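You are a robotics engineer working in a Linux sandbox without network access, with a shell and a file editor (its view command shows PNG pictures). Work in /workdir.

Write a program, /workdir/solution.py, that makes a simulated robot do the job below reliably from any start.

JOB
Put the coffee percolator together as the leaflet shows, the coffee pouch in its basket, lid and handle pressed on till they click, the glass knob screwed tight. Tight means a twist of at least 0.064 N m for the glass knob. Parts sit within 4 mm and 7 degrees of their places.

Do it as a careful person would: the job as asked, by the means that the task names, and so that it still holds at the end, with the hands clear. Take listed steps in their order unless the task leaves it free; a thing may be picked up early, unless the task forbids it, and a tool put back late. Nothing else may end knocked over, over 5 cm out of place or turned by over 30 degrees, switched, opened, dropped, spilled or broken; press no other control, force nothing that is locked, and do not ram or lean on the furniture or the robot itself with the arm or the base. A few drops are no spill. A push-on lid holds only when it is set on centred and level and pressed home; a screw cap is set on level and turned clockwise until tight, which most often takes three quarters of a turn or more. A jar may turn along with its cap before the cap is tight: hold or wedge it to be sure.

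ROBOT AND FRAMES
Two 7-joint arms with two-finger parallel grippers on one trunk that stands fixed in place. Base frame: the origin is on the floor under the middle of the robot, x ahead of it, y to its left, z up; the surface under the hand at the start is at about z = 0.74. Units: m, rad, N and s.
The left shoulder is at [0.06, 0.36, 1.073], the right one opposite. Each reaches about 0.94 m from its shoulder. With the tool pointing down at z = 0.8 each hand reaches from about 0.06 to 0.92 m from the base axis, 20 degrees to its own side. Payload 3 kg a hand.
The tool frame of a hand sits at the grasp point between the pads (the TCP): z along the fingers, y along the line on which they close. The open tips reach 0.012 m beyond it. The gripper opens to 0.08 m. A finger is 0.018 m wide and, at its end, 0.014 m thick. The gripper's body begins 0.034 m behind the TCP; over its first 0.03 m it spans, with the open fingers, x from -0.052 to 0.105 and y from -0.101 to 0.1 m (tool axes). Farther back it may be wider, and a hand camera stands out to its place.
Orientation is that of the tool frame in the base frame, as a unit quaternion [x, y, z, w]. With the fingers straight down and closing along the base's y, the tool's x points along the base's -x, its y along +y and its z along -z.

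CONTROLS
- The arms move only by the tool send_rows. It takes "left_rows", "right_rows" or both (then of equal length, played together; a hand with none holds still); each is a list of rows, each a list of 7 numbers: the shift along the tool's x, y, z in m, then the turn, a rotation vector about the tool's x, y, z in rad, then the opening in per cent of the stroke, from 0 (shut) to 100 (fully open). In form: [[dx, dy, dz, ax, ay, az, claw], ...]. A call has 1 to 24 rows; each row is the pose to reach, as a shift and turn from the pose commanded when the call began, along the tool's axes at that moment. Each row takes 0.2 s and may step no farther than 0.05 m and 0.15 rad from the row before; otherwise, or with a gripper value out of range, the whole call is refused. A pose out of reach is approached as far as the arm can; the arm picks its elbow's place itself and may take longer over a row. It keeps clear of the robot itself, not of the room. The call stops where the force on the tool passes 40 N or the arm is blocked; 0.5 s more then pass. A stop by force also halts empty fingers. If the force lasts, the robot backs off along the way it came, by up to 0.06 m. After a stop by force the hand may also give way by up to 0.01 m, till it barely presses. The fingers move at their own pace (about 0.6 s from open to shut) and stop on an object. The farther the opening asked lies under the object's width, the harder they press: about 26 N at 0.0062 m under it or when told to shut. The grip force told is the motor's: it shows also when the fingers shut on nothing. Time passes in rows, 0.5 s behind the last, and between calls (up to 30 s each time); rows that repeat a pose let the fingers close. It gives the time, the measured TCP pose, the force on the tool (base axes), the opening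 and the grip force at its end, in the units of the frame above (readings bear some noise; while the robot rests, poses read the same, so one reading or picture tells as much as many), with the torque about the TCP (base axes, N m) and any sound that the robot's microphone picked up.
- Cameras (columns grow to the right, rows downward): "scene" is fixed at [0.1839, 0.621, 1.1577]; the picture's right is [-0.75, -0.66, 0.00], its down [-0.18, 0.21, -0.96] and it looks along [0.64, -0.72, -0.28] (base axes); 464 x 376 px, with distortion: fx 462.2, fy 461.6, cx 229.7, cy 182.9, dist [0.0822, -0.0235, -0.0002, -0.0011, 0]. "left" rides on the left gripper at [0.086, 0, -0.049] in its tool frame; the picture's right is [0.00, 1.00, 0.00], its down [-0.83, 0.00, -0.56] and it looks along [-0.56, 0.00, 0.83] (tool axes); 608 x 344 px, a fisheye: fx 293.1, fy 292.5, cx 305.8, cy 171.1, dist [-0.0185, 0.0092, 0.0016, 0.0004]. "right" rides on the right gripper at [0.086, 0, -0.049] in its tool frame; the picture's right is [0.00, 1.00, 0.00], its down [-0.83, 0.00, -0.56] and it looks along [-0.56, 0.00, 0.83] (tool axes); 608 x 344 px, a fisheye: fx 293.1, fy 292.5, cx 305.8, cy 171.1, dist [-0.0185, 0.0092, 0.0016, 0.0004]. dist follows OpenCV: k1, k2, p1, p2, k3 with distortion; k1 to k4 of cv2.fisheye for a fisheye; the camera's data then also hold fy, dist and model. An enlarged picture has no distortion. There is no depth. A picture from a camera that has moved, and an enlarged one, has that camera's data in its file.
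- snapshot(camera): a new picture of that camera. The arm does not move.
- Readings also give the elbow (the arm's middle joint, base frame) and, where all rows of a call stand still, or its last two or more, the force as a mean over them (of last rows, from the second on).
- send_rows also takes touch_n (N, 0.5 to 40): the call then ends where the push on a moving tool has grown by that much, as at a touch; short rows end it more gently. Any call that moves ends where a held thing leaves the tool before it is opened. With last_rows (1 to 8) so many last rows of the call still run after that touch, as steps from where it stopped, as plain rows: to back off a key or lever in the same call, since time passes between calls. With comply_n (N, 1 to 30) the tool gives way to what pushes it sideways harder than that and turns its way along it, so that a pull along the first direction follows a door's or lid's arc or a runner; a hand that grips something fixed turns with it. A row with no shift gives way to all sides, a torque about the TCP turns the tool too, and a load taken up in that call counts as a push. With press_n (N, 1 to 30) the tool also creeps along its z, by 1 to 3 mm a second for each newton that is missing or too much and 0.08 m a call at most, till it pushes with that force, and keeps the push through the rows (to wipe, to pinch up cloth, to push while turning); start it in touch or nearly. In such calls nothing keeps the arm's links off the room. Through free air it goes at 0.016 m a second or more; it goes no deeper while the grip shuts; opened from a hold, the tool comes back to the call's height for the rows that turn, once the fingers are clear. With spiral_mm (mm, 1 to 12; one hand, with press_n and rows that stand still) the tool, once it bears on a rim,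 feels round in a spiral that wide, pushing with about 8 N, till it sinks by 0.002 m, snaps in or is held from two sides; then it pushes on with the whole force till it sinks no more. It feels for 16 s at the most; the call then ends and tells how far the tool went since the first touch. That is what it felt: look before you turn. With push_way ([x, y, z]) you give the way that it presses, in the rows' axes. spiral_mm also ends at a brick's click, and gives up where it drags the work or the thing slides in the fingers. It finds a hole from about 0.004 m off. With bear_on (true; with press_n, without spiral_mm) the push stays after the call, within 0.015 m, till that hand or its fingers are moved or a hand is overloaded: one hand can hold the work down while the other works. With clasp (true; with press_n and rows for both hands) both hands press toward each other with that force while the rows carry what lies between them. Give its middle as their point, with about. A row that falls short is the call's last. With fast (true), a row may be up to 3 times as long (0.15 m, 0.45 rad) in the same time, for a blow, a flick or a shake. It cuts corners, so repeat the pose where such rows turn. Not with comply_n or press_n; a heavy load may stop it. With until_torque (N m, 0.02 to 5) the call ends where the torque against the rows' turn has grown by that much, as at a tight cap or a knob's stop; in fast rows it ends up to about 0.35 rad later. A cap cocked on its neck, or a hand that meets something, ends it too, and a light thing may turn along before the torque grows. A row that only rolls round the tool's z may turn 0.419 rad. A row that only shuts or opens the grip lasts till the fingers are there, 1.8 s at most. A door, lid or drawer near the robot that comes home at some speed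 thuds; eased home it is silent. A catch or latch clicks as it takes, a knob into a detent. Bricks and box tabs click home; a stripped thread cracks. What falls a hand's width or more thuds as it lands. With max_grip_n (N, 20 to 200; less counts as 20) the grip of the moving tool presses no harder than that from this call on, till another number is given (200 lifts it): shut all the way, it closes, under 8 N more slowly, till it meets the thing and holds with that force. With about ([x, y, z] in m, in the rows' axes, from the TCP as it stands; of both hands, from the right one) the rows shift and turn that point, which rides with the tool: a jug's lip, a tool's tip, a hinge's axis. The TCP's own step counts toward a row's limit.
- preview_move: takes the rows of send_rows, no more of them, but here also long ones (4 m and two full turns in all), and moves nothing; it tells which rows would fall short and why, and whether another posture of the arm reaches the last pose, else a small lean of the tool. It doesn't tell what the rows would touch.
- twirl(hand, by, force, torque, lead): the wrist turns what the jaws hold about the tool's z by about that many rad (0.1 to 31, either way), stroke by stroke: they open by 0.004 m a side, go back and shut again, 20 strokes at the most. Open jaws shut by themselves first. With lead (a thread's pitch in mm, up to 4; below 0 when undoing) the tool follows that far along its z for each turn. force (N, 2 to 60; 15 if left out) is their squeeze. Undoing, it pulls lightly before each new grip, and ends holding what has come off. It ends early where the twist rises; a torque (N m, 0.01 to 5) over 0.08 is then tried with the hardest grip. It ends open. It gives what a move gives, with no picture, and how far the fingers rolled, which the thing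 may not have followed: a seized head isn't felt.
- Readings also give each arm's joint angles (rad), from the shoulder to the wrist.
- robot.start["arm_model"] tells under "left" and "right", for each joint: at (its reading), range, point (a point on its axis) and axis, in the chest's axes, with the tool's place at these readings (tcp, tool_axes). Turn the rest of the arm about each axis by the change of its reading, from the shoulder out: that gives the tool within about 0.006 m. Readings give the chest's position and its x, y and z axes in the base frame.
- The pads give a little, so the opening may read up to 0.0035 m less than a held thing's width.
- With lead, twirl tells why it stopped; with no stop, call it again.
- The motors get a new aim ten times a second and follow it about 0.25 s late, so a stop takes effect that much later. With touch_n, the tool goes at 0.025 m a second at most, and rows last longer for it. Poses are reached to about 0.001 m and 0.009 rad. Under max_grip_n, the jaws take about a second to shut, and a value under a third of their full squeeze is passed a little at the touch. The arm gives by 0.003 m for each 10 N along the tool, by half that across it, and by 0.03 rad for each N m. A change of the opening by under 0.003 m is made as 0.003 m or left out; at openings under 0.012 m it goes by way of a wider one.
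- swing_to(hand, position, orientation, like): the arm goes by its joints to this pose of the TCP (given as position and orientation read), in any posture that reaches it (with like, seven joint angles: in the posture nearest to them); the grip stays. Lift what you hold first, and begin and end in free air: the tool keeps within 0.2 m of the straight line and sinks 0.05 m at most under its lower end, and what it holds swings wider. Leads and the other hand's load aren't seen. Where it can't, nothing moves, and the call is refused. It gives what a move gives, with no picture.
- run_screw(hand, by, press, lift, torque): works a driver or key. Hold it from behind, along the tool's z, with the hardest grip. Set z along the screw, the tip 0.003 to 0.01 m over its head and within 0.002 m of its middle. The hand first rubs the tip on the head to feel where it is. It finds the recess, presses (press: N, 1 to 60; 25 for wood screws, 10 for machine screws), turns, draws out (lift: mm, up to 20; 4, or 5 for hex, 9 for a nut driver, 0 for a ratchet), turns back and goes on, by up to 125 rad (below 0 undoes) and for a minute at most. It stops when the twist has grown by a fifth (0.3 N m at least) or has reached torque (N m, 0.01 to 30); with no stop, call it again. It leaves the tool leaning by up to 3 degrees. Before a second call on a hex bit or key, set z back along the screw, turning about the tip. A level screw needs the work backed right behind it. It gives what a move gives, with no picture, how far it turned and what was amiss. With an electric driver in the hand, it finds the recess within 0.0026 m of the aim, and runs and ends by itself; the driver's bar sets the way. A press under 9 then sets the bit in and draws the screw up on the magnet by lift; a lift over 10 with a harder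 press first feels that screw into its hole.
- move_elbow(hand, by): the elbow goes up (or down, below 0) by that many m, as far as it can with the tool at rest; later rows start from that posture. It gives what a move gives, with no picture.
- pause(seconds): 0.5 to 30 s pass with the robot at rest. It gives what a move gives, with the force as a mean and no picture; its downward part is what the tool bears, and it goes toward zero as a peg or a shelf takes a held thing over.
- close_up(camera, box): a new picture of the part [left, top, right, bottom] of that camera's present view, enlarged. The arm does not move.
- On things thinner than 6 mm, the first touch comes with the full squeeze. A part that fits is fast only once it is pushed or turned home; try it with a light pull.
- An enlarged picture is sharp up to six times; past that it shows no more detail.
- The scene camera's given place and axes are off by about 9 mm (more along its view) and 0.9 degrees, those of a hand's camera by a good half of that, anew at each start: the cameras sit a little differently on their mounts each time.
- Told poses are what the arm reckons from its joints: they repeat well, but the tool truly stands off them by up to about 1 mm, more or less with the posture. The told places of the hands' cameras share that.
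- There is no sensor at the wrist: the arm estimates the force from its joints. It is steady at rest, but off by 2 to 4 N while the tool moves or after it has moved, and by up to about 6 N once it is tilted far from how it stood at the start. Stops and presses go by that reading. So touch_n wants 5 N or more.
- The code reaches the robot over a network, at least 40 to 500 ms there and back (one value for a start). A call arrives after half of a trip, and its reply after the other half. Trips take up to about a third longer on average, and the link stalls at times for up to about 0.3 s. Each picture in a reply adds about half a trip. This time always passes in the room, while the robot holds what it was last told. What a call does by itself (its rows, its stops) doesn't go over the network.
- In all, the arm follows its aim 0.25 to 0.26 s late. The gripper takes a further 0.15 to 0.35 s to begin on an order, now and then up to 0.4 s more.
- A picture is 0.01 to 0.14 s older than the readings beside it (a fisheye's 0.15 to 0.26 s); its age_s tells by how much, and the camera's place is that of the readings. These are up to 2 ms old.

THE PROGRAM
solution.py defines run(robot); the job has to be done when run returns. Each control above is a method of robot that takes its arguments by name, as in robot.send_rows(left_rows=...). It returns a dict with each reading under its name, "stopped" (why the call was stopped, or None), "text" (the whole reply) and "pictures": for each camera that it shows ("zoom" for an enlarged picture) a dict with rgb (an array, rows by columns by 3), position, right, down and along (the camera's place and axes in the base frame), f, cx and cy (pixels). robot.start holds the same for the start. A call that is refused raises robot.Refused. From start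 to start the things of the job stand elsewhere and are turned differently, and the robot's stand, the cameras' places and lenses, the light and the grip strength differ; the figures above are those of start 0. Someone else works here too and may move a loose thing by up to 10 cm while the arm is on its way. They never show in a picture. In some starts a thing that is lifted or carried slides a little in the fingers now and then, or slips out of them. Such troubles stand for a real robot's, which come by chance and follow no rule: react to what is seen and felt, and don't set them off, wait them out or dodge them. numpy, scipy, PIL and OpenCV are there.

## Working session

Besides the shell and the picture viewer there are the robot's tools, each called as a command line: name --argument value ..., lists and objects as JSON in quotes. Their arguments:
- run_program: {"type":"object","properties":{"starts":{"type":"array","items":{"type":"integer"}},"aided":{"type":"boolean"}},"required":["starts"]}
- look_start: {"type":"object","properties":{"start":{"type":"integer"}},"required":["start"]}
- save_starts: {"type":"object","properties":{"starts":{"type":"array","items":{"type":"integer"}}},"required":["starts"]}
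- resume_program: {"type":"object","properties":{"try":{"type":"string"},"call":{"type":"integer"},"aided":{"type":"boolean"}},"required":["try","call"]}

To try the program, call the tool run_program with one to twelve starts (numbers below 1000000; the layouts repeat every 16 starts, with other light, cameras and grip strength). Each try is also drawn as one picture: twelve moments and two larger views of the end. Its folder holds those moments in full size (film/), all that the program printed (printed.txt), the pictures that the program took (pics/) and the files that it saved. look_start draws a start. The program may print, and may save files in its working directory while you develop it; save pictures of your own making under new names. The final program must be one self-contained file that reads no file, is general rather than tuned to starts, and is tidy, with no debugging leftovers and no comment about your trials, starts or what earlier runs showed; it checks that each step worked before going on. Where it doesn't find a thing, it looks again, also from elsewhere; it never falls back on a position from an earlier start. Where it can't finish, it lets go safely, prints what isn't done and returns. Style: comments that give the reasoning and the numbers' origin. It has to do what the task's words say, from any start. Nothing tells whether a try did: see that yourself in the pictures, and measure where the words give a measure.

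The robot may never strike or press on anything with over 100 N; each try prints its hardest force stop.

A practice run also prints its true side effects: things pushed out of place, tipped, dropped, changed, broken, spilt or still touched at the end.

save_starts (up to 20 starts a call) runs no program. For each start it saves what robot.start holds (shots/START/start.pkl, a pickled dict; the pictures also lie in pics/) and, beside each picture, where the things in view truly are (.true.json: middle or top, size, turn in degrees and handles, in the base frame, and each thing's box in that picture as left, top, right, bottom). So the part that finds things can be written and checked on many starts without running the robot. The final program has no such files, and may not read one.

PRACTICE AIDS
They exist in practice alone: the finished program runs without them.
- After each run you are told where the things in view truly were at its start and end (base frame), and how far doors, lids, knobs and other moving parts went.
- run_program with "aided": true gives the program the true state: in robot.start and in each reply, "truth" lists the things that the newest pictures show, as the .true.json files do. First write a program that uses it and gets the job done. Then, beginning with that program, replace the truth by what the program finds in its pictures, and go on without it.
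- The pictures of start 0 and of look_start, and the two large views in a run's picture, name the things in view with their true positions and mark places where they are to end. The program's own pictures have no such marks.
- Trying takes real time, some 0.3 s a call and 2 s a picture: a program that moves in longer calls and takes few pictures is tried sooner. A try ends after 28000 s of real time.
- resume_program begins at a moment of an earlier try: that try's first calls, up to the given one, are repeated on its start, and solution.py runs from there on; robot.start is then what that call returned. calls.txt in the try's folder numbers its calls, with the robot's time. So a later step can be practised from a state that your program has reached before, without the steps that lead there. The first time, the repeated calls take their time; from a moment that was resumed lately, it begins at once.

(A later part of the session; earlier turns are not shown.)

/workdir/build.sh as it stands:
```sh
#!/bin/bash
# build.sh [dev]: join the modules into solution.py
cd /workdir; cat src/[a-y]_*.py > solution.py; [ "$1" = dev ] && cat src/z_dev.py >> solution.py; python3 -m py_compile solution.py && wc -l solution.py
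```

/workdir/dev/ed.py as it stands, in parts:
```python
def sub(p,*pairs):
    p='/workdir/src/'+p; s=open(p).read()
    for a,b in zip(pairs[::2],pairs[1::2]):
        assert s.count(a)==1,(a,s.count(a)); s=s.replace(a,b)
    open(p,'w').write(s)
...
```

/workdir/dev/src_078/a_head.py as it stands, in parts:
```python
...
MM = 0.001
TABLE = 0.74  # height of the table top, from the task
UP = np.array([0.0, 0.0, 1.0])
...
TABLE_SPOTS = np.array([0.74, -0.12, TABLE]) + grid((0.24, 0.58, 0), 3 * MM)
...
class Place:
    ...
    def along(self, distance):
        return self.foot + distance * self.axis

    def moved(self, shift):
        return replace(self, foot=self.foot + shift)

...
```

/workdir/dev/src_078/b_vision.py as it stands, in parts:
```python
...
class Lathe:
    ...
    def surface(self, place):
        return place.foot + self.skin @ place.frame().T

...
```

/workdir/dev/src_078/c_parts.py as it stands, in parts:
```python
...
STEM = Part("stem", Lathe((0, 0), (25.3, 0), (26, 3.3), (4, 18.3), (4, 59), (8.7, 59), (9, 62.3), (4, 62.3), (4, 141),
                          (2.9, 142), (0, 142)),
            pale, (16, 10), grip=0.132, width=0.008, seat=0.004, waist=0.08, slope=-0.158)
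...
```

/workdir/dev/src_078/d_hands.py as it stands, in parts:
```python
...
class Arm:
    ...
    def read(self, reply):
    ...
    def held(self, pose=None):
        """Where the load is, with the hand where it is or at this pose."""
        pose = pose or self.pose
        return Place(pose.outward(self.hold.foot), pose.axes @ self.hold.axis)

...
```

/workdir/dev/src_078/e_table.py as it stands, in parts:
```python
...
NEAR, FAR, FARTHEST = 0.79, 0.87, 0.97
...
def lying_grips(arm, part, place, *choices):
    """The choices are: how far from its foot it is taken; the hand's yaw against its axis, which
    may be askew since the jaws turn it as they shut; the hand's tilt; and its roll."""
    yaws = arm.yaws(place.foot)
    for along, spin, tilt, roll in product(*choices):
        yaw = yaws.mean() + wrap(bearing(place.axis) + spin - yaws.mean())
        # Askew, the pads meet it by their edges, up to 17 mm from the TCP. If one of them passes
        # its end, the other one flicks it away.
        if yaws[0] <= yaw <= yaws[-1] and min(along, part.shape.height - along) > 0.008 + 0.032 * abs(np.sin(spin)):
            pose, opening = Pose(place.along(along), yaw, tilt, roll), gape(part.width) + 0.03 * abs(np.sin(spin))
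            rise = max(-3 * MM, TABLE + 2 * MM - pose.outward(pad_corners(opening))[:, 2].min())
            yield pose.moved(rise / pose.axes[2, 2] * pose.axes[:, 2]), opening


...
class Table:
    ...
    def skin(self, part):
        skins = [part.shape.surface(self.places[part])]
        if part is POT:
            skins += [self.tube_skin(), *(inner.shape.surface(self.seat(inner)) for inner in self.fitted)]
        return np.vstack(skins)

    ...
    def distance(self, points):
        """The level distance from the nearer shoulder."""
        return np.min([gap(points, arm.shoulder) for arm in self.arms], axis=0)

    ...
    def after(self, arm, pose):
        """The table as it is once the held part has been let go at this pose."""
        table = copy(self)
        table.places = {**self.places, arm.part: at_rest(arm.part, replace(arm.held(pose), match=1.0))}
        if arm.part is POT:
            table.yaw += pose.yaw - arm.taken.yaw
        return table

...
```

```bash
cd /workdir && sed -n '/^TABLE_SPOTS/,$p' src/c_parts.py; grep -n "TABLE_SPOTS" src/*.py; sed -n '/^def resting_places/,/^def at_rest/p' src/c_parts.py | head -40; cat dev/svtest.py | head -30; cat dev/mksv.py | head -30; sed -n 12,60p dev/vt.py | cut -c1-220
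```

```text
src/a_head.py:80:TABLE_SPOTS = np.array([0.74, -0.12, TABLE]) + grid((0.24, 0.58, 0), 3 * MM)
src/b_vision.py:139:        table = self.pixels(TABLE_SPOTS[self.shows(TABLE_SPOTS)])
src/e_table.py:143:        spots = TABLE_SPOTS[TABLE_SPOTS[:, 0] > self.front]
def resting_places(part, fallen):
    """The ways the part is laid out or, once fallen, can rest, with its middle over the origin."""
    axes = [UP] if part is not HANDLE or fallen else []
    if part is HANDLE or fallen and part.waist:
        axes += [sloping(angle, part.slope) for angle in np.radians(np.arange(0, 360, 30 if part is SPRING else 10))]
    return [at_rest(part, Place(-axis * part.shape.height / 2, axis)).moved(-TABLE * UP) for axis in axes]


def face(part, place):
    """Points that have the part's colour: on its face or, if it lies, along its axis."""
    if place.lies():
        return np.linspace(place.along(0.1 * part.shape.height), place.along(0.9 * part.shape.height), 10)
    return place.foot + ring(*np.array(part.face) * MM, 10)


def sightings(view, covered, part, spots, fallen):
    """The likeliest places of the part among these spots of the table, in one wide view. The
    pixels that other parts cover, and the shadows at their edges, are left out."""
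    member = part.colour(*view.colours) * (1 - cv2.dilate(covered, disc(3)))
    near = cv2.dilate(member, np.ones((5, 5)))
    peaks = []
    for rest in resting_places(part, fallen):
        marks = face(part, rest)
        # Two of the marks are enough to rule out nearly all of the table.
        likely = spots[sample(near, view.pixels(spots + marks[2::5, None])).max(axis=0) > 0.5]
        likely = likely[view.shows(likely + marks.mean(axis=0))]
        share = sample(member, view.pixels(likely + marks[:, None])).mean(axis=0)
        likely, share = likely[share > 0.55], share[share > 0.55]  # most of the face has the colour
        # Within a tile of 5 cm the same edges show, so they are worked out once for it.
        tiles = np.floor(likely[:, :2] / 0.05) @ [1000, 1]
        for tile in np.unique(tiles):
            inside = tiles == tile
            centre = likely[inside].mean(axis=0)
            points, ways = part.shape.edges(rest.moved(centre), view.eye, (part.shape.radius + part.shape.height) / 14)
            scores = share[inside] * view.support(points, ways, likely[inside] - centre, 3 * MM)
            best = scores.argmax()
            peaks.append((scores[best], share[inside][best], rest.moved(likely[inside][best])))
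    found = []
    for _, share, place in sorted(peaks, key=lambda peak: -peak[0]):
        # Some wood shows round a real part; a drawing on the leaflet has only paper round it.
"""svtest.py pattern k n [max views]: run the survey on the saved view sets and compare with the truth"""
exec(open('/workdir/dev/vt.py').read())
k,n=int(sys.argv[2]),int(sys.argv[3]); most=int(sys.argv[4]) if len(sys.argv)>4 else 4
J=[(d,s) for pat in sys.argv[1].split(',') for d in sorted(glob.glob('/workdir/runs/'+pat)) for s in pickle.load(open(d+'/surveys.pkl','rb')) if len(s['views'])<=most]
for d,s in J[k::n]:
    t0=time.time(); tb=rtable(d.split('/')[-1],s['call']); out=[]
    for p in (POT,*STEPS):
        t=[t for nm,t in s['truth'].items() if nm.endswith(p.name) and 'burner' not in nm]
        if p in tb.fitted or not t: continue
        if p not in tb.places: out.append(p.name+' MISSING'); continue
        q=tb.places[p]; e=gap(middle(p,q),t[0]['centre'])*1e3
        out.append('%s %.2f%s%s'%(p.name[:3],q.match,'L'*bool(q.lies() and p is not HANDLE),' !!!(%.3f,%.3f)'%tuple(middle(p,q)[:2]) if e>18 else ''))
    print(d.split('/')[-1].replace('start',''),s['call'],'%.0fs'%(time.time()-t0),' | '.join(out),flush=True)
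"""collect the survey view sets of runs (with the truth where known) into dev/sv.pkl"""
exec(open('/workdir/dev/vt.py').read())
out=[]
for d in sorted(glob.glob('/workdir/runs/02[16]_*')):
    run=os.path.basename(d); s=int(run.split('start')[1]); T=layout(s); W=wides(run)
    L=pickle.load(open(d+'/log.pkl','rb')); txt=open(d+'/dev.txt').read().split('\n')
    fitted=[]; last=0; prev=[]
    for l in txt:
        m=re.match(r'\[(\d+) \d+s\] (.*)',l)
        if not m: continue
        c,rest=int(m.group(1)),m.group(2)
        k=re.match(r'seated (\w+) True',rest)
        if k and k.group(1) not in fitted: fitted.append(k.group(1))
        if rest.startswith('survey'):
            V=[(cc,v) for cc,v in W if last<cc<=c]; last=c
            if len(V)!=4: continue
            tr={}
            for p in (POT,*STEPS):
                if p.name in fitted: continue
                # truth: the next look at it with truth, else the last one, else the layout
                nxt=[e for e in L if e['name']==p.name and e['truth'] and e['call']>c and e['who'] in('find','find_pot')]
                lay=middle(p,tplace(p,T))
                tr[p.name]=[lay]+([np.array(nxt[0]['truth']['centre'])] if nxt else [])
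            out.append(dict(run=run,call=c,fitted=list(fitted),truth=tr,line=rest,
                views=[(v.picture,[w for cc2,w in W if cc2==cc][0].eye,cc) for cc,v in V]))
    print(run,sum(o['run']==run for o in out),flush=True)
pickle.dump([{k:v for k,v in o.items() if k!='views'}|{'calls':[x[2] for x in o['views']]} for o in out],open('/workdir/dev/sv.pkl','wb'))
        P,W=visible_edges(view,shape,place,7*view.pixel_size(place.foot)/k,scr[0] if scr else ())
        if not len(P): continue
        f,n,s=view.nearest_edges(P,W,1.8)
        for u,ss in zip(view.pixels(P),s):
            cv2.circle(im,tuple(np.round(((u+.5)*k-.5)*16).astype(int).tolist()),10,(0,255,0) if ss>.25 else (255,0,0),-1,cv2.LINE_AA,4)
    cv2.putText(im,tag,(4,16),0,0.5,(255,255,0)); return im
def show(ims,cols,out='/tmp/a.png'):
    h=max(i.shape[0] for i in ims); w=max(i.shape[1] for i in ims)
    M=np.zeros((h*((len(ims)+cols-1)//cols),w*cols,3),np.uint8)
    for k,i in enumerate(ims): M[k//cols*h:k//cols*h+i.shape[0],k%cols*w:k%cols*w+i.shape[1]]=i
    cv2.imwrite(out,M[...,::-1])
def truth(e,k):
    return [t for t in e['r']['truth'] if t['name'].endswith(k) and 'burner' not in t['name']][0]
def log(run): return pickle.load(open(glob.glob('/workdir/runs/'+run)[0]+'/log.pkl','rb'))
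class FakeRobot:
    start=pickle.load(open('/workdir/shots/0/start.pkl','rb'))
def mkview(e,mount=np.zeros(6)):
    a=Arm(FakeRobot,e['cam']); a.read(e['r']); return View(e['pic'],mount,hand_screen(a.pose,a.width))
def layout(s):
    import json
    T={}
    for f in glob.glob(f'/workdir/shots/{s%16}/pics/*.true.json'):
        for t in json.load(open(f))['things']: T[t['name']]=t
    return T
def tplace(part,T):
    t=[t for n,t in T.items() if n.endswith(part.name) and 'burner' not in n][0]; c=np.array(t['centre']); a=np.radians(t['yaw'])
    if part is HANDLE: return Place(c+heading(a)*.0455,-heading(a))
    if part is POT: return Place(at_height(c+.002*heading(a),TABLE),UP,a)
    return Place(at_height(c,TABLE),UP)
import json
def entries(pat):
    for d in sorted(glob.glob('/workdir/runs/'+pat)):
        if not os.path.exists(d+'/log.pkl'): continue
        for e in pickle.load(open(d+'/log.pkl','rb')): e['dir']=d; yield e
def eview(e):
    k=sum(1 for l in open(e['dir']+'/calls.txt') if 'close_up' in l and int(l.split()[0])<=e['call'])
    f=sorted(glob.glob(e['dir']+'/pics/*_zoom.png'),key=lambda f:int(f.split('/')[-1].split('_')[0]))[k-1][:-4]; j=json.load(open(f+'.json'))
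    pic={k:np.array(j[k]) for k in('position','right','down','along','f','cx','cy')}; pic['rgb']=cv2.imread(f+'.png')[...,::-1].copy()
    p,a,w,m,_,_=e['arms'][e['arm']]; return View(pic,m,hand_screen(Pose(p,*a),w))
def epose(e):
    p,a,*_=e['arms'][e['arm']]; return Pose(p,*a)
PARTS={p.name:p for p in (POT,*STEPS)}
def wides(d):
    """all survey views of a run folder: (call, View)"""
    d=glob.glob('/workdir/runs/'+d)[0]; txt=open(d+('/dev.txt' if os.path.exists(d+'/dev.txt') else '/printed.txt')).read(); M={}
    for m in re.finditer(r'\[(\d+) \d+s\] calibrated (\w+) \[([^\]]*)\]',txt): M[m.group(2)]=(int(m.group(1)),np.array(m.group(3).split(),float)/1e3)
    calls=[int(l.split()[0]) for l in open(d+'/calls.txt') if 'close_up' in l]
    F=sorted(glob.glob(d+'/pics/*_zoom.png'),key=lambda f:int(f.split('/')[-1].split('_')[0])); out=[]
    for c,f in zip(calls,F):
```

```bash
cd /workdir && ls runs/078_start344/pics | grep png | sed -n '/^19[0-9]\|^20[0-2]/p' | tr '\n' ' '; python3 - <<'EOF'
import cv2,numpy as np
a=[cv2.resize(cv2.imread(f),(430,430)) for f in ('runs/078_start344/pics/199_zoom.png','runs/078_start341/pics/245_zoom.png','runs/078_start341/pics/262_zoom.png')]
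cv2.imwrite('/tmp/a.png',np.hstack(a))
EOF
```

```text
198_zoom.png 200_zoom.png [ WARN:0@0.013] global loadsave.cpp:275 findDecoder imread_('runs/078_start344/pics/199_zoom.png'): can't open/read file: check file path/integrity
Traceback (most recent call last):
  File "<stdin>", line 2, in <module>
cv2.error: OpenCV(4.12.0) /io/opencv/modules/imgproc/src/resize.cpp:4208: error: (-215:Assertion failed) !ssize.empty() in function 'resize'
```

View /tmp/a.png

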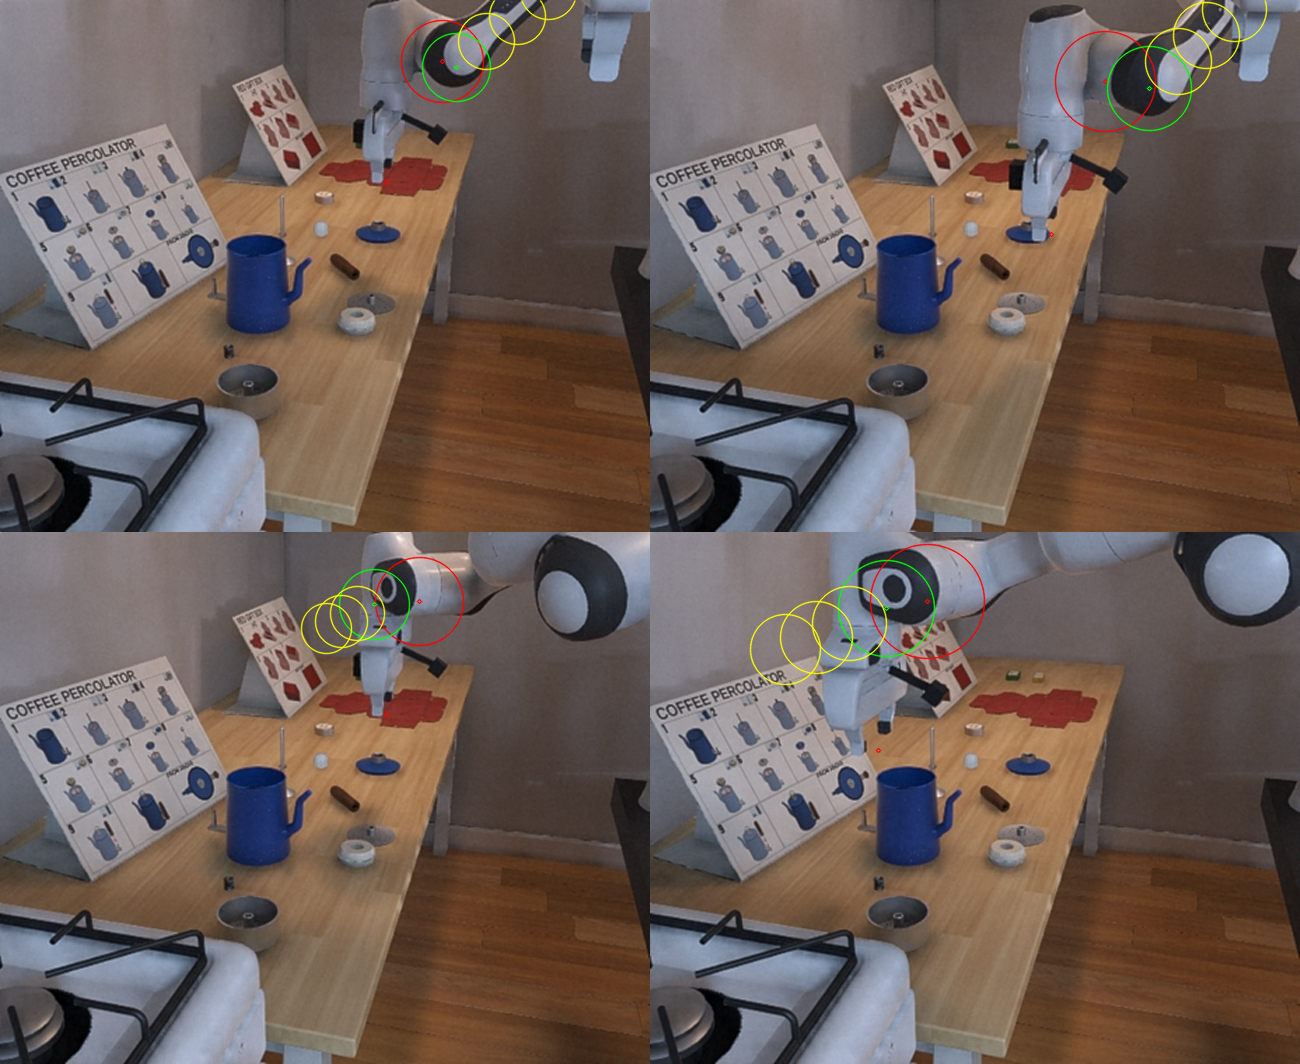

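```bash
cd /workdir && python3 - <<'EOF'
import cv2,numpy as np
a=[cv2.resize(cv2.imread(f),(430,430)) for f in ('runs/078_start344/pics/200_zoom.png','runs/078_start341/pics/245_zoom.png','runs/078_start341/pics/262_zoom.png')]
cv2.imwrite('/tmp/a.png',np.hstack(a))
EOF
sed -n '/^def sightings/,$p' src/c_parts.py | tail -22; sed -n '/^def at_rest/,/^def resting/p' src/c_parts.py; grep -n "^STEM = " -A3 src/c_parts.py; sed -n 128,150p src/b_vision.py; sed -n 76,82p src/a_head.py; sed -n '/^def rtable/,$p' dev/vt.py | cut -c1-240
```

```text
        likely, share = likely[share > 0.55], share[share > 0.55]  # most of the face has the colour
        # Within a tile of 5 cm the same edges show, so they are worked out once for it.
        tiles = np.floor(likely[:, :2] / 0.05) @ [1000, 1]
        for tile in np.unique(tiles):
            inside = tiles == tile
            centre = likely[inside].mean(axis=0)
            points, ways = part.shape.edges(rest.moved(centre), view.eye, (part.shape.radius + part.shape.height) / 14)
            scores = share[inside] * view.support(points, ways, likely[inside] - centre, 3 * MM)
            best = scores.argmax()
            peaks.append((scores[best], share[inside][best], rest.moved(likely[inside][best])))
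    found = []
    for _, share, place in sorted(peaks, key=lambda peak: -peak[0]):
        # Some wood shows round a real part; a drawing on the leaflet has only paper round it.
        around = at_height(middle(part, place), TABLE) + ring(part.shape.radius + 0.01, 0, 16)
        on_wood = sample(1 - view.grey, view.pixels(around)).mean() > 0.2
        if on_wood and len(found) < 5 and all(gap(place.foot, other.foot) > 0.015 for other in found):
            lean = 0.15 if place.lies() else 0.0  # about one step of the resting places
            reach = 3 * MM + lean * part.shape.height / 2
            place = fit([view], part.shape, place, (5 * MM, 5 * MM, 4 * MM), lean, reach=reach)
            shown = view.shows(part.shape.edges(place, view.eye, 3 * MM)[0]).mean()
            found.append(replace(place, match=place.match * share * shown))
    return found
def at_rest(part, place):
    """The measured place, put down on the table. Only the stem is long enough to lie at any
    slope, with its tip propped on something."""
    if not place.lies():
        return Place(at_height(place.foot, TABLE), UP, place.match)
    axis = place.axis if part is STEM else sloping(bearing(place.axis), part.slope)
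    place = Place(middle(part, place) - axis * part.shape.height / 2, axis, place.match)
    return place.moved((TABLE - part.shape.surface(place)[:, 2].min()) * UP)


def resting_places(part, fallen):
43:STEM = Part("stem", Lathe((0, 0), (25.3, 0), (26, 3.3), (4, 18.3), (4, 59), (8.7, 59), (9, 62.3), (4, 62.3), (4, 141),
44-                          (2.9, 142), (0, 142)),
45-            pale, (16, 10), grip=0.132, width=0.008, seat=0.004, waist=0.08, slope=-0.158)
46-SPRING = Part("spring", Lathe((5.9, 0.7), (7.9, 0.7), (7.9, 17), (5.9, 17), rough=0.7),
        inside = ((pixels > 2) & (pixels < np.array(self.light.shape[1::-1]) - 3)).all(axis=-1)
        return inside & ~self.hand(points, self.eye)

    @cached_property
    def colours(self):
        """Each pixel's brightness, warmth (red over blue) and redness (red over green), as
        logarithms less the table's. That takes out the light and the camera's colour cast.
        Brightness is taken against the pixels round about, which takes out the shadows too."""
        red, green, blue = cv2.split(self.light)
        light = (red + green + blue) / 3
        around = cv2.medianBlur((light * 40).astype(np.uint8), 91) / np.float32(40)  # it takes bytes only
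        table = self.pixels(TABLE_SPOTS[self.shows(TABLE_SPOTS)])
        return [plane - np.median(sample(plane, table)) for plane in (light - around, red - blue, red - green)]

    @cached_property
    def grey(self):
        """A mask of what isn't wood. The table's sheen is up to 0.25 less warm than the rest of
        it; paper and steel are greyer."""
        return cv2.morphologyEx((self.colours[1] < -0.25).astype(np.float32), cv2.MORPH_OPEN, disc(4))

    def silhouette(self, skin):
        """A mask of the pixels that a thing with this skin covers."""
        mask = np.zeros(self.light.shape[:2], np.float32)
    return np.stack(np.meshgrid(*lines, indexing="ij"), axis=-1).reshape(-1, len(spans))


# The part of the table's plane that the hands can reach, in steps of 3 mm.
TABLE_SPOTS = np.array([0.74, -0.12, TABLE]) + grid((0.24, 0.58, 0), 3 * MM)


def rtable(run,call):
    """the table as surveyed at that call"""
    d=glob.glob('/workdir/runs/'+run)[0]; S=[s for s in pickle.load(open(d+'/surveys.pkl','rb')) if s['call']<=call][-1]
    arms=[Arm(FakeRobot,h) for h in('left','right')]
    for a in arms: a.calibrated=True
    tb=Table(arms); tb.fitted=[PARTS[n] for n in S['fitted']]; tb.views=[rview(d,n) for n in S['views']]; tb.truth=S['truth']; tb.survey(tb.views); return tb
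def gdesc(g): return 'None' if g is None else '%s%s %s tilt%.0f roll%.0f yaw%.0f open%.0f cost%.1f'%(g.arm.name,'' if g.direct else '*',g.pose.position,*np.degrees([g.pose.tilt,g.pose.roll,g.pose.yaw]),g.opening*1e3,g.cost)

def eview(e):
    p,a,w,m,_,_=e['arms'][e['arm']]; return rview(e['dir'],(e['call'],p,a,w,m))
```

View /tmp/a.png

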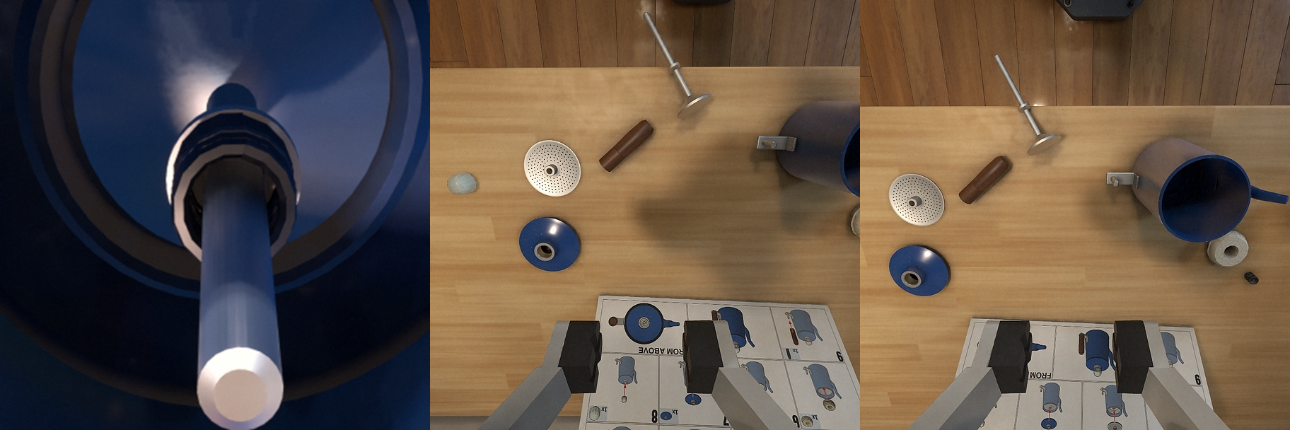

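```bash
cd /workdir && python3 - <<'EOF'
exec(open('/workdir/dev/ed.py').read())
sub('c_parts.py','''    """The measured place, put down on the table. Only the stem is long enough to lie at any
    slope, with its tip propped on something."""''','''    """The measured place, put down on the table. Only the stem is long enough to lie at any
    slope: on the rim of its foot, with its tip propped on something or out over the edge."""''',
'''    return place.moved((TABLE - part.shape.surface(place)[:, 2].min()) * UP)
''','''    skin = part.shape.surface(place)
    bearers = skin[(skin - place.foot) @ axis < 0.01] if part is STEM else skin
    return place.moved((TABLE - bearers[:, 2].min()) * UP)
''')
sub('e_table.py','''        spots = TABLE_SPOTS[TABLE_SPOTS[:, 0] > self.front]
        spots = spots[self.distance(spots) < FARTHEST]
''','''        near = TABLE_SPOTS[self.distance(TABLE_SPOTS) < FARTHEST]
''','''                continue
            seen = [(view, place)''','''                continue
            # The stem's weight is in its foot, so it can lie with its middle out over the edge.
            spots = near[near[:, 0] > self.front - (0.03 if fallen and part is STEM else 0.0)]
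            seen = [(view, place)''',
'''    for along, spin, tilt, roll in product(*choices):
''','''    for along, spin, tilt, roll in product(*choices):
        # The tips stay 2 mm over the table, and have to get 3 mm under its axis.
        if place.along(along)[2] < TABLE + 5 * MM:
            continue
''')
EOF
grep -n "def lies" -A3 src/*.py; cat dev/mkres.py | cut -c1-220; sed -n '/^def rview/,/^def rtable/p' dev/vt.py | cut -c1-220
```

```text
src/a_head.py:103:    def lies(self):
src/a_head.py-104-        return self.axis[2] < 0.7
src/a_head.py-105-
"""mkres.py RUN CALL [snippet.py]: dev build that takes up a run's state at CALL, then runs the snippet (default: go on)"""
import sys,re,glob,subprocess,pickle
run,call=sys.argv[1],int(sys.argv[2]); snip=open(sys.argv[3]).read() if len(sys.argv)>3 else 'go_on()'
d=glob.glob('/workdir/runs/'+run)[0]; mounts={}; fitted=[]; survey=None
for l in open(d+'/dev.txt'):
    m=re.match(r'\[(\d+) ',l)
    if not m or int(m.group(1))>call: continue
    m=re.search(r'calibrated (\w+) \[([^\]]*)\]',l)
    if m: mounts[m.group(1)]=[float(x)/1e3 for x in m.group(2).split()]
    m=re.search(r'seated (\w+) True',l)
    if m and m.group(1) not in fitted: fitted.append(m.group(1))
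E=([e for e in pickle.load(open(d+"/log.pkl","rb")) if e["call"]<=call and e["pot"] is not None] or pickle.load(open(d+"/log.pkl","rb"))[:1])[-1]
subprocess.run(['/workdir/build.sh','dev'])
open('/workdir/solution.py','a').write(f'''

def run(robot):
    t0 = _time.time()
    p = _Proxy(robot)
    p.start = dict(p.pause(seconds=0.5)); p.start['arm_model'] = robot.start['arm_model']; p.start['pictures'] = {{h: p.snapshot(camera=h)['pictures'][h] for h in ('left', 'right')}}
    job = _S['job'] = Job(p); table = job.table; P = {{q.name: q for q in (POT, *STEPS)}}
    for arm in job.arms:
        arm.mount, arm.calibrated, arm.opening = np.array({mounts}[arm.name]), True, min(0.08, arm.width)
        arm.pose = replace(arm.pose, yaw=arm.yaws(arm.pose.position).mean()); arm.read(p.start)
    table.fitted = [P[n] for n in {fitted}]
    table.places[POT], table.yaw, table.front = Place(np.array({E['pot'].tolist()}), UP), {float(E['yaw'])}, 0.53
    def go_on(count=9):
        for part in [q for q in STEPS if q not in table.fitted][:count]:
            if not job.step(job.fit, part): print('FAILED', part.name); break
        job.withdraw()
    try:
        exec({snip!r}, {{**globals(), **locals()}})
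    except Exception:
        print(chr(10).join(l[:200] for l in _tb.format_exc().split(chr(10))[-12:]))
    _pickle.dump(_S['log'], open('log.pkl', 'wb')); _pickle.dump(_S['surveys'], open('surveys.pkl', 'wb'))
    _say('FINAL', *['%s %s t%s' % (p.name, _true(p)['centre'], _true(p)['tilt']) for p in (POT, *STEPS) if _true(p)])
''')
print(mounts.keys(),fitted)
def rview(d,note):
    call,pos,ang,w,m=note
    C=[int(l.split()[0]) for l in open(d+'/calls.txt') if 'close_up' in l]
    F=sorted(glob.glob(d+'/pics/*_zoom.png'),key=lambda f:int(f.split('/')[-1].split('_')[0])); miss=len(C)-len(F)
    f=F[C.index(call+(C[miss] if miss else 0))-miss][:-4]; j=json.load(open(f+'.json'))
    pic={k:np.array(j[k]) for k in('position','right','down','along','f','cx','cy')}; pic['rgb']=cv2.imread(f+'.png')[...,::-1].copy()
    return View(pic,m,hand_screen(Pose(pos,*ang),w))
def rtable(run,call):
```

```bash
cd /workdir && ./build.sh dev && cat >> solution.py <<'EOF'

_run = run
def run(robot):
    model = robot.start['arm_model']
    robot.start = dict(robot.pause(seconds=0.5)); robot.start['arm_model'] = model
    robot.start['pictures'] = {h: robot.snapshot(camera=h)['pictures'][h] for h in ('left', 'right')}
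    _run(robot)
EOF
sed -n 186,198p runs/078_start341/calls.txt | tr '\n' ';'
```

```text
2050 solution.py
186 397.2 s close_up;187 398.6 s send_rows;188 401.6 s send_rows;189 402.8 s send_rows;190 404.5 s send_rows;191 405.7 s send_rows;192 406.5 s send_rows;193 411.9 s send_rows;194 414.3 s send_rows;195 415.2 s swing_to;196 419.4 s send_rows;197 420.5 s pause;198 420.6 s close_up;
```

resume_program --try "078_start341" --call 196 --aided true

```text
start 341: the program ran to its end; ended at 1477 s after 523 calls; force stops 0; side effects: none; picture: runs/079_start341/film.png
truly, at the start (base frame, m): percolator pot middle [0.789, -0.115, 0.809], turned -93.0 degrees; pump stem middle [0.63, -0.112, 0.811], turned -76.0 degrees; basket spring middle [0.8, 0.018, 0.749], turned 2.0 degrees; coffee basket middle [0.681, 0.313, 0.76], turned -149.0 degrees; coffee pouch middle [0.751, 0.169, 0.753], turned -146.0 degrees; spreader plate middle [0.671, -0.335, 0.748], turned 2.0 degrees; percolator lid middle [0.797, -0.354, 0.756], turned -89.0 degrees; glass knob middle [0.69, -0.471, 0.756], turned 88.0 degrees; wooden handle middle [0.634, -0.219, 0.753], turned -49.0 degrees
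truly, at the end (base frame, m): percolator pot middle [0.642, 0.07, 0.809], turned -83.0 degrees; pump stem middle [0.643, 0.069, 0.815], turned 52.0 degrees; basket spring middle [0.642, 0.069, 0.815], turned -12.0 degrees; coffee basket middle [0.642, 0.069, 0.844], turned -60.0 degrees; coffee pouch middle [0.643, 0.071, 0.84], turned 14.0 degrees; spreader plate middle [0.642, 0.069, 0.872], turned -62.0 degrees; percolator lid middle [0.642, 0.068, 0.887], turned -146.0 degrees; glass knob middle [0.642, 0.068, 0.913], turned 157.0 degrees; wooden handle middle [0.652, -0.017, 0.817], turned -105.0 degrees; burner grate middle [0.735, 0.728, 0.965], turned 0.0 degrees; burner cap middle [0.734, 0.728, 0.954], turned 0.0 degrees
truly, parts that move: red gift box left inner wall turns from 90 (shut) to 0 (open) degrees: -0 at the start, -0 to -0 on the way, -0 at the end; red gift box left wall top turns from 90 (shut) to 0 (open) degrees: -0 at the start, -0 to -0 on the way, -0 at the end; red gift box left outer wall turns from 90 (shut) to 0 (open) degrees: -0 at the start, -0 to -0 on the way, -0 at the end; red gift box left back ear turns from 90 (shut) to 0 (open) degrees: 0 at the start, 0 to 0 on the way, 0 at the end; red gift box left front ear turns from 90 (shut) to 0 (open) degrees: -0 at the start, -0 to -0 on the way, -0 at the end; red gift box left lid wing turns from 90 (shut) to 0 (open) degrees: 0 at the start, 0 to 0 on the way, 0 at the end
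Trouble: there is no room to set the stem down.
The percolator is put together.
```

```bash
cd /workdir && cp dev/solution_078.py solution.py; R=$(ls runs | tail -1); sed -n '1,/=== FIT spring/p' runs/$R/dev.txt | grep -v "swing\|settled\|FOREARM\|pot yaw" | cut -c1-250 | head -60
```

```text
[19 457s] survey 4 front 0.536 yaw -90 pot 1.01 (0.634,0.062) lid 1.43 (0.804,-0.354) bas 1.06 (0.683,0.316) pou 0.95 (0.753,0.171) pla 1.35 (0.677,-0.336) kno 0.79 (0.695,-0.469) han 1.28 (0.641,-0.220) spr 0.93 (0.813,0.228) ste 0.70 (0.533,-0.160)
[42 508s] calibrated left [-2.5 -4.5 -3.2 -3.9 -1.6  3.1] [0.6294 0.0592 0.74  ] miss 0.24
[67 556s] calibrated right [ 2.9 -4.8 -3.9  1.7 -5.6  1.9] [0.6308 0.0594 0.74  ] miss 0.25
[85 598s] survey 4 front 0.531 yaw -90 pot 0.96 (0.630,0.059) lid 1.41 (0.798,-0.354) bas 0.88 (0.680,0.314) pou 0.89 (0.750,0.168) pla 1.35 (0.671,-0.335) kno 1.04 (0.690,-0.471) han 1.28 (0.635,-0.219) spr 1.00 (0.811,0.225) ste 0.69 (0.527,-0.159)
[101 642s] survey 8 front 0.531 yaw -90 pot 1.18 (0.630,0.059) lid 1.41 (0.798,-0.354) bas 1.08 (0.680,0.314) pou 1.07 (0.750,0.170) pla 1.38 (0.671,-0.335) kno 1.04 (0.690,-0.471) han 1.28 (0.635,-0.219) spr 1.12 (0.812,0.225) ste 0.77 (0.525,-0.160
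[105 670s] === FIT stem
[110 679s]   see best stem m0.56 at [ 0.5839 -0.1241  0.7666] moved [-0.2  2.9  0.9] lean 0.9 err [ 0.9  0.3 -0.1] tilt 106
[110 679s]   see best stem m0.62 at [ 0.5838 -0.124   0.7666] moved [ 4.1 -3.9  0.9] lean 5.8 err [ 1.   0.1 -0.1] tilt 106
[110 679s]   see best stem m0.40 at [ 0.5846 -0.1245  0.767 ] moved [-2.9  9.8  1.2] lean 6.4 err [ 1.7  1.  -1.6] tilt 106
[110 679s]   see best stem m0.28 at [ 0.4838 -0.1796  0.7619] moved [18.1 13.2 -3.9] lean 1.0 err [19.4 10.2 -6.1] tilt 106
[110 679s]   see best stem m0.14 at [ 0.4775 -0.19    0.774 ] moved [7.5 9.6 8.2] lean 0.5 err [8.6 7.6 7.1] tilt 106
[110 679s]   see best stem m0.21 at [ 0.4785 -0.1774  0.7703] moved [16.3  8.   4.5] lean 2.7 err [16.   6.2 -0.3] tilt 106
[112 685s]   send r {'touch_n': 8} [ 0.5525 -0.1418  0.7538] F [-0.5, -0.5, 0.1] w 0.0243 
[113 686s]   send r {'max_grip_n': 200} [ 0.5525 -0.142   0.7538] F [-0.3, -0.6, 0.1] w 0.007 
[113 686s] picked stem right* tilt0 roll0 yaw29 cost6.0 hold [-36.1  -0.1 -12.1]
[113 686s] Trouble: there is no room to set the stem down.
[117 694s]   send r {'touch_n': 8} [ 0.6407 -0.1155  0.7722] F [-1.4, 0.2, -0.7] w 0.007 
[119 697s] set down at [ 0.6404 -0.1155  0.8217]
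[138 736s] survey 4 front 0.531 yaw -90 pot 0.95 (0.630,0.059) lid 1.41 (0.797,-0.354) bas 0.79 (0.680,0.313) pou 0.84 (0.750,0.169) pla 1.36 (0.671,-0.335) kno 0.84 (0.690,-0.471) han 1.24 (0.635,-0.219) spr 1.01 (0.812,0.225) ste 0.66 (0.609,-0.140
[154 779s] survey 8 front 0.531 yaw -90 pot 1.16 (0.630,0.059) lid 1.42 (0.797,-0.354) bas 1.10 (0.680,0.314) pou 1.00 (0.750,0.170) pla 1.39 (0.671,-0.335) kno 0.93 (0.689,-0.471) han 1.24 (0.635,-0.219) spr 1.17 (0.811,0.225) ste 1.00 (0.609,-0.140
[154 779s] === FIT stem
[158 810s]   see best stem m0.73 at [ 0.6646 -0.0973  0.7667] moved [-0.3  0.6  0.6] lean 0.9 err [ 0.8  0.5 -0.1] tilt 99
[158 810s]   see best stem m0.29 at [ 0.6635 -0.0982  0.7682] moved [ 4.  -6.8  2.1] lean 3.2 err [ 2.2 -3.5  0.5] tilt 99
[158 810s]   see best stem m0.72 at [ 0.6647 -0.0974  0.7667] moved [-4.8  7.5  0.5] lean 7.1 err [ 0.7  0.5 -0. ] tilt 99
[158 810s]   see best stem m0.26 at [ 0.5687 -0.173   0.7627] moved [15.8  8.4 -3.5] lean 5.5 err [15.3 11.9  0.7] tilt 99
[158 810s]   see best stem m0.14 at [ 0.5738 -0.1769  0.7657] moved [15.5 10.9 -0.5] lean 2.3 err [16.  10.9 -5. ] tilt 99
[158 810s]   see best stem m0.13 at [ 0.5472 -0.1814  0.7681] moved [-1.2 -7.   1.9] lean 1.9 err [-1.3 -4.6  0.8] tilt 99
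[160 816s]   send r {'touch_n': 8} [ 0.6349 -0.12    0.7572] F [-1.1, -0.6, -0.7] w 0.03 
[161 818s]   send r {'max_grip_n': 200} [ 0.6349 -0.12    0.7573] F [-1.2, -0.5, -0.7] w 0.0067 
[161 818s] picked stem right* tilt0 roll0 yaw51 cost6.5 hold [-37.4   0.3  -9. ]
[164 824s]   send r {'touch_n': 8} [ 0.7171 -0.0718  0.758 ] F [-0.5, 0.0, -0.1] w 0.0067 
[166 826s] set down at [ 0.7174 -0.072   0.8075]
[170 832s]   see best stem m0.76 at [ 0.7224 -0.0369  0.7669] moved [ 9.9 -2.3  0.7] lean 3.5 err [-0.1 -1.9  0.5] tilt 99
[170 832s]   see best stem m0.19 at [ 0.7202 -0.0431  0.7673] moved [16.  -7.1  1.1] lean 6.6 err [ 3.2 -8.   4.1] tilt 99
[170 832s]   see best stem m0.80 at [ 0.7223 -0.036   0.7663] moved [ 1.4 -1.9  0.1] lean 3.3 err [-0.1 -1.   0.1] tilt 99
[170 832s]   see best stem m0.20 at [ 0.7308 -0.1588  0.7692] moved [ 2.5 15.   3. ] lean 2.4 err [-0.1 16.   2. ] tilt 99
[170 832s]   see best stem m0.13 at [ 0.7517 -0.1598  0.7771] moved [15.1 12.5 10.9] lean 1.2 err [10.8 13.5  9.8] tilt 99
[170 832s]   see best stem m0.25 at [ 0.726  -0.1691  0.7743] moved [6.1 5.1 8.2] lean 1.8 err [-1.5  5.8  6.7] tilt 99
[174 839s]   see best stem m0.78 at [ 0.7222 -0.036   0.7666] moved [-0.1  0.   0.4] lean 0.1 err [-0.2 -1.   0.3] tilt 99
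[174 839s]   see best stem m0.28 at [ 0.7219 -0.0349  0.7662] moved [7.9 2.  0. ] lean 5.1 err [ 4.8 -0.1  5.4] tilt 99
[174 839s]   see best stem m0.28 at [ 0.7233 -0.0354  0.7673] moved [-7.4  0.6  1.1] lean 4.9 err [-1.6 -0.3 -0.3] tilt 99
[174 839s]   see best stem m0.30 at [ 0.7294 -0.1727  0.7752] moved [-0.1  3.4  9. ] lean 0.9 err [-0.3  2.1  7.8] tilt 99
[174 839s]   see best stem m0.15 at [ 0.7359 -0.1769  0.778 ] moved [-1.9 -1.8 11.8] lean 1.4 err [-1.5 -3.  10.1] tilt 99
[174 839s]   see best stem m0.13 at [ 0.7117 -0.1669  0.7782] moved [-9.4  9.1 12. ] lean 0.9 err [-10.1   7.9  10.9] tilt 99
[176 845s]   send r {'touch_n': 8} [ 0.7256 -0.1166  0.7566] F [-2.5, 1.7, 1.0] w 0.0238 
[177 846s]   send r {'max_grip_n': 200} [ 0.7257 -0.1166  0.7567] F [-2.4, 1.8, 0.8] w 0.007 
[177 846s] picked stem right tilt26 roll0 yaw93 cost1.1 hold [-76.7  -0.6  26.7]
[182 860s]   send r {'touch_n': 8} [ 0.7219 -0.1227  0.8216] F [-2.8, 2.6, 2.0] w 0.007 
[184 863s] set down at [ 0.7218 -0.1231  0.8702]
[189 873s]   see best stem m0.80 at [ 0.7167 -0.1057  0.74  ] moved [-3.8 13.9 -0. ] lean 0.0 err [ 0.7  0.3 -0. ] tilt 0
[193 877s]   see best stem m0.80 at [ 0.7164 -0.1056  0.74  ] moved [-0.3  0.1  0. ] lean 0.0 err [0.4 0.4 0. ] tilt 0
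[195 882s]   send r {'touch_n': 8} [ 0.7166 -0.1058  0.8713] F [-1.3, -1.0, 1.5] w 0.024 
[196 883s]   send r {'max_grip_n': 200} [ 0.7166 -0.1058  0.8714] F [-1.2, -1.0, 1.4] w 0.0073 
[196 883s] picked stem right tilt0 roll0 yaw21 cost0.0 hold [ -0.4   0.2 131.4]
[199 889s]   see measure_load stem m0.89 at [0.6426 0.0275 0.9059] moved [-0.   1.8  0.8] lean 0.3 err [0.8 0.5 0.9] tilt 0 TRUE-vs-grip(tool) [ 1.1 -0.2  0.1]
[199 889s]   see measure_load stem m0.83 at [0.6426 0.0274 0.9059] moved [-7.  20.  -0.8] lean 8.8 err [0.8 0.5 0.9] tilt 0 TRUE-vs-grip(tool) [ 1.1 -0.2  0.1]
[200 889s]   see find_pot pot m0.84 at [0.631  0.0596 0.74  ] moved [1.1 0.6 0. ] lean 0.0 err [1.  0.6 0. ] tilt 0
[204 899s]   send r {'touch_n': 8} [0.6313 0.0583 0.9394] F [-1.0, -0.5, -0.8] w 0.0073 
[205 904s]   send r {'touch_n': 8} [0.6311 0.059  0.8753] F [-1.0, -1.0, 2.4] w 0.0073 
[205 904s] lowered: left 0.7 (entry 134.0 end -1.0) xy off [0.41 0.86] hold [  1.2   0.8 130.6] [-0.001  0.002 -1.   ]
```

```bash
cd /workdir && python3 - <<'EOF'
exec(open('/workdir/dev/ed.py').read())
sub('c_parts.py','''def at_rest(part, place):
    """The measured place, put down on the table. Only the stem is long enough to lie at any
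    slope: on the rim of its foot, with its tip propped on something or out over the edge."""''',
'''def at_rest(part, place, free=False):
    """The measured place, put down on the table. Only the stem is long enough to lie at any
    slope, unless the spot is free: on the rim of its foot, with its tip propped on something or
    out over the edge."""''',
'''    axis = place.axis if part is STEM else''','''    axis = place.axis if part is STEM and not free else''')
sub('e_table.py','''at_rest(arm.part, replace(arm.held(pose), match=1.0))}''','''at_rest(arm.part, replace(arm.held(pose), match=1.0), free=True)}''')
EOF
L=$(for f in $(grep -l "stem is not in the fingers" runs/0[4-7]*/printed.txt); do d=$(dirname $f); [ -f $d/surveys.pkl ] && basename $d; done | tr '\n' ','); echo $L
(timeout 540 python3 dev/svtest.py ${L}079_* 0 1 4 > /tmp/ps/sv.txt 2>&1 & timeout 540 python3 dev/plansim.py 0 96 slip > /tmp/ps/slip3.txt 2>&1; wait); echo surveys $(wc -l < /tmp/ps/sv.txt) bad $(grep -c '!!!\|MISSING' /tmp/ps/sv.txt); grep 'ste [0-9.]*L\|!!!\|MISSING\|Error' /tmp/ps/sv.txt | cut -c1-170; echo plans $(wc -l < /tmp/ps/slip3.txt) $(grep -c " OK " /tmp/ps/slip3.txt);  grep -h "FAIL\|HIT\|Trouble" /tmp/ps/slip3.txt | cut -c1-300
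```

```text
058_start87,
surveys 17 bad 0
058_87 171 19s pot 1.06 | ste 0.97L | spr 0.79 | bas 1.13 | pou 0.92 | pla 1.31 | lid 1.41 | kno 1.23 | han 1.28
058_87 203 21s pot 1.05 | ste 1.03L | spr 0.81 | bas 1.14 | pou 0.89 | pla 1.31 | lid 1.41 | kno 1.25 | han 1.23
ValueError: 213 is not in list
plans 89 89
```

```bash
cd /workdir && ./build.sh && python3 dev/lint.py; wc -l solution.py; diff solution.py dev/solution_078.py
```

```text
1878 solution.py
unused ['_', '__init__']
undefined []
blue {'redness', 'light'}
cool {'redness', 'light'}
pale {'redness'}
dark {'redness'}
brown {'warmth'}
long []
1878 solution.py
501c501
< def at_rest(part, place, free=False):
---
> def at_rest(part, place):
503,504c503
<     slope, unless the spot is free: on the rim of its foot, with its tip propped on something or
<     out over the edge."""
---
>     slope, with its tip propped on something."""
507c506
<     axis = place.axis if part is STEM and not free else sloping(bearing(place.axis), part.slope)
---
>     axis = place.axis if part is STEM else sloping(bearing(place.axis), part.slope)
509,511c508
<     skin = part.shape.surface(place)
<     bearers = skin[(skin - place.foot) @ axis < 0.01] if part is STEM else skin
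<     return place.moved((TABLE - bearers[:, 2].min()) * UP)
---
>     return place.moved((TABLE - part.shape.surface(place)[:, 2].min()) * UP)
920,922d916
<         # The tips stay 2 mm over the table, and have to get 3 mm under its axis.
<         if place.along(along)[2] < TABLE + 5 * MM:
<             continue
993c987,988
<         near = TABLE_SPOTS[self.distance(TABLE_SPOTS) < FARTHEST]
---
>         spots = TABLE_SPOTS[TABLE_SPOTS[:, 0] > self.front]
>         spots = spots[self.distance(spots) < FARTHEST]
1000,1001d994
<             # The stem's weight is in its foot, so it can lie with its middle out over the edge.
<             spots = near[near[:, 0] > self.front - (0.03 if fallen and part is STEM else 0.0)]
1175c1168
<         table.places = {**self.places, arm.part: at_rest(arm.part, replace(arm.held(pose), match=1.0), free=True)}
---
>         table.places = {**self.places, arm.part: at_rest(arm.part, replace(arm.held(pose), match=1.0))}
```

```bash
cd /workdir && cp solution.py dev/solution_080.py
```

```text
(no output)
```

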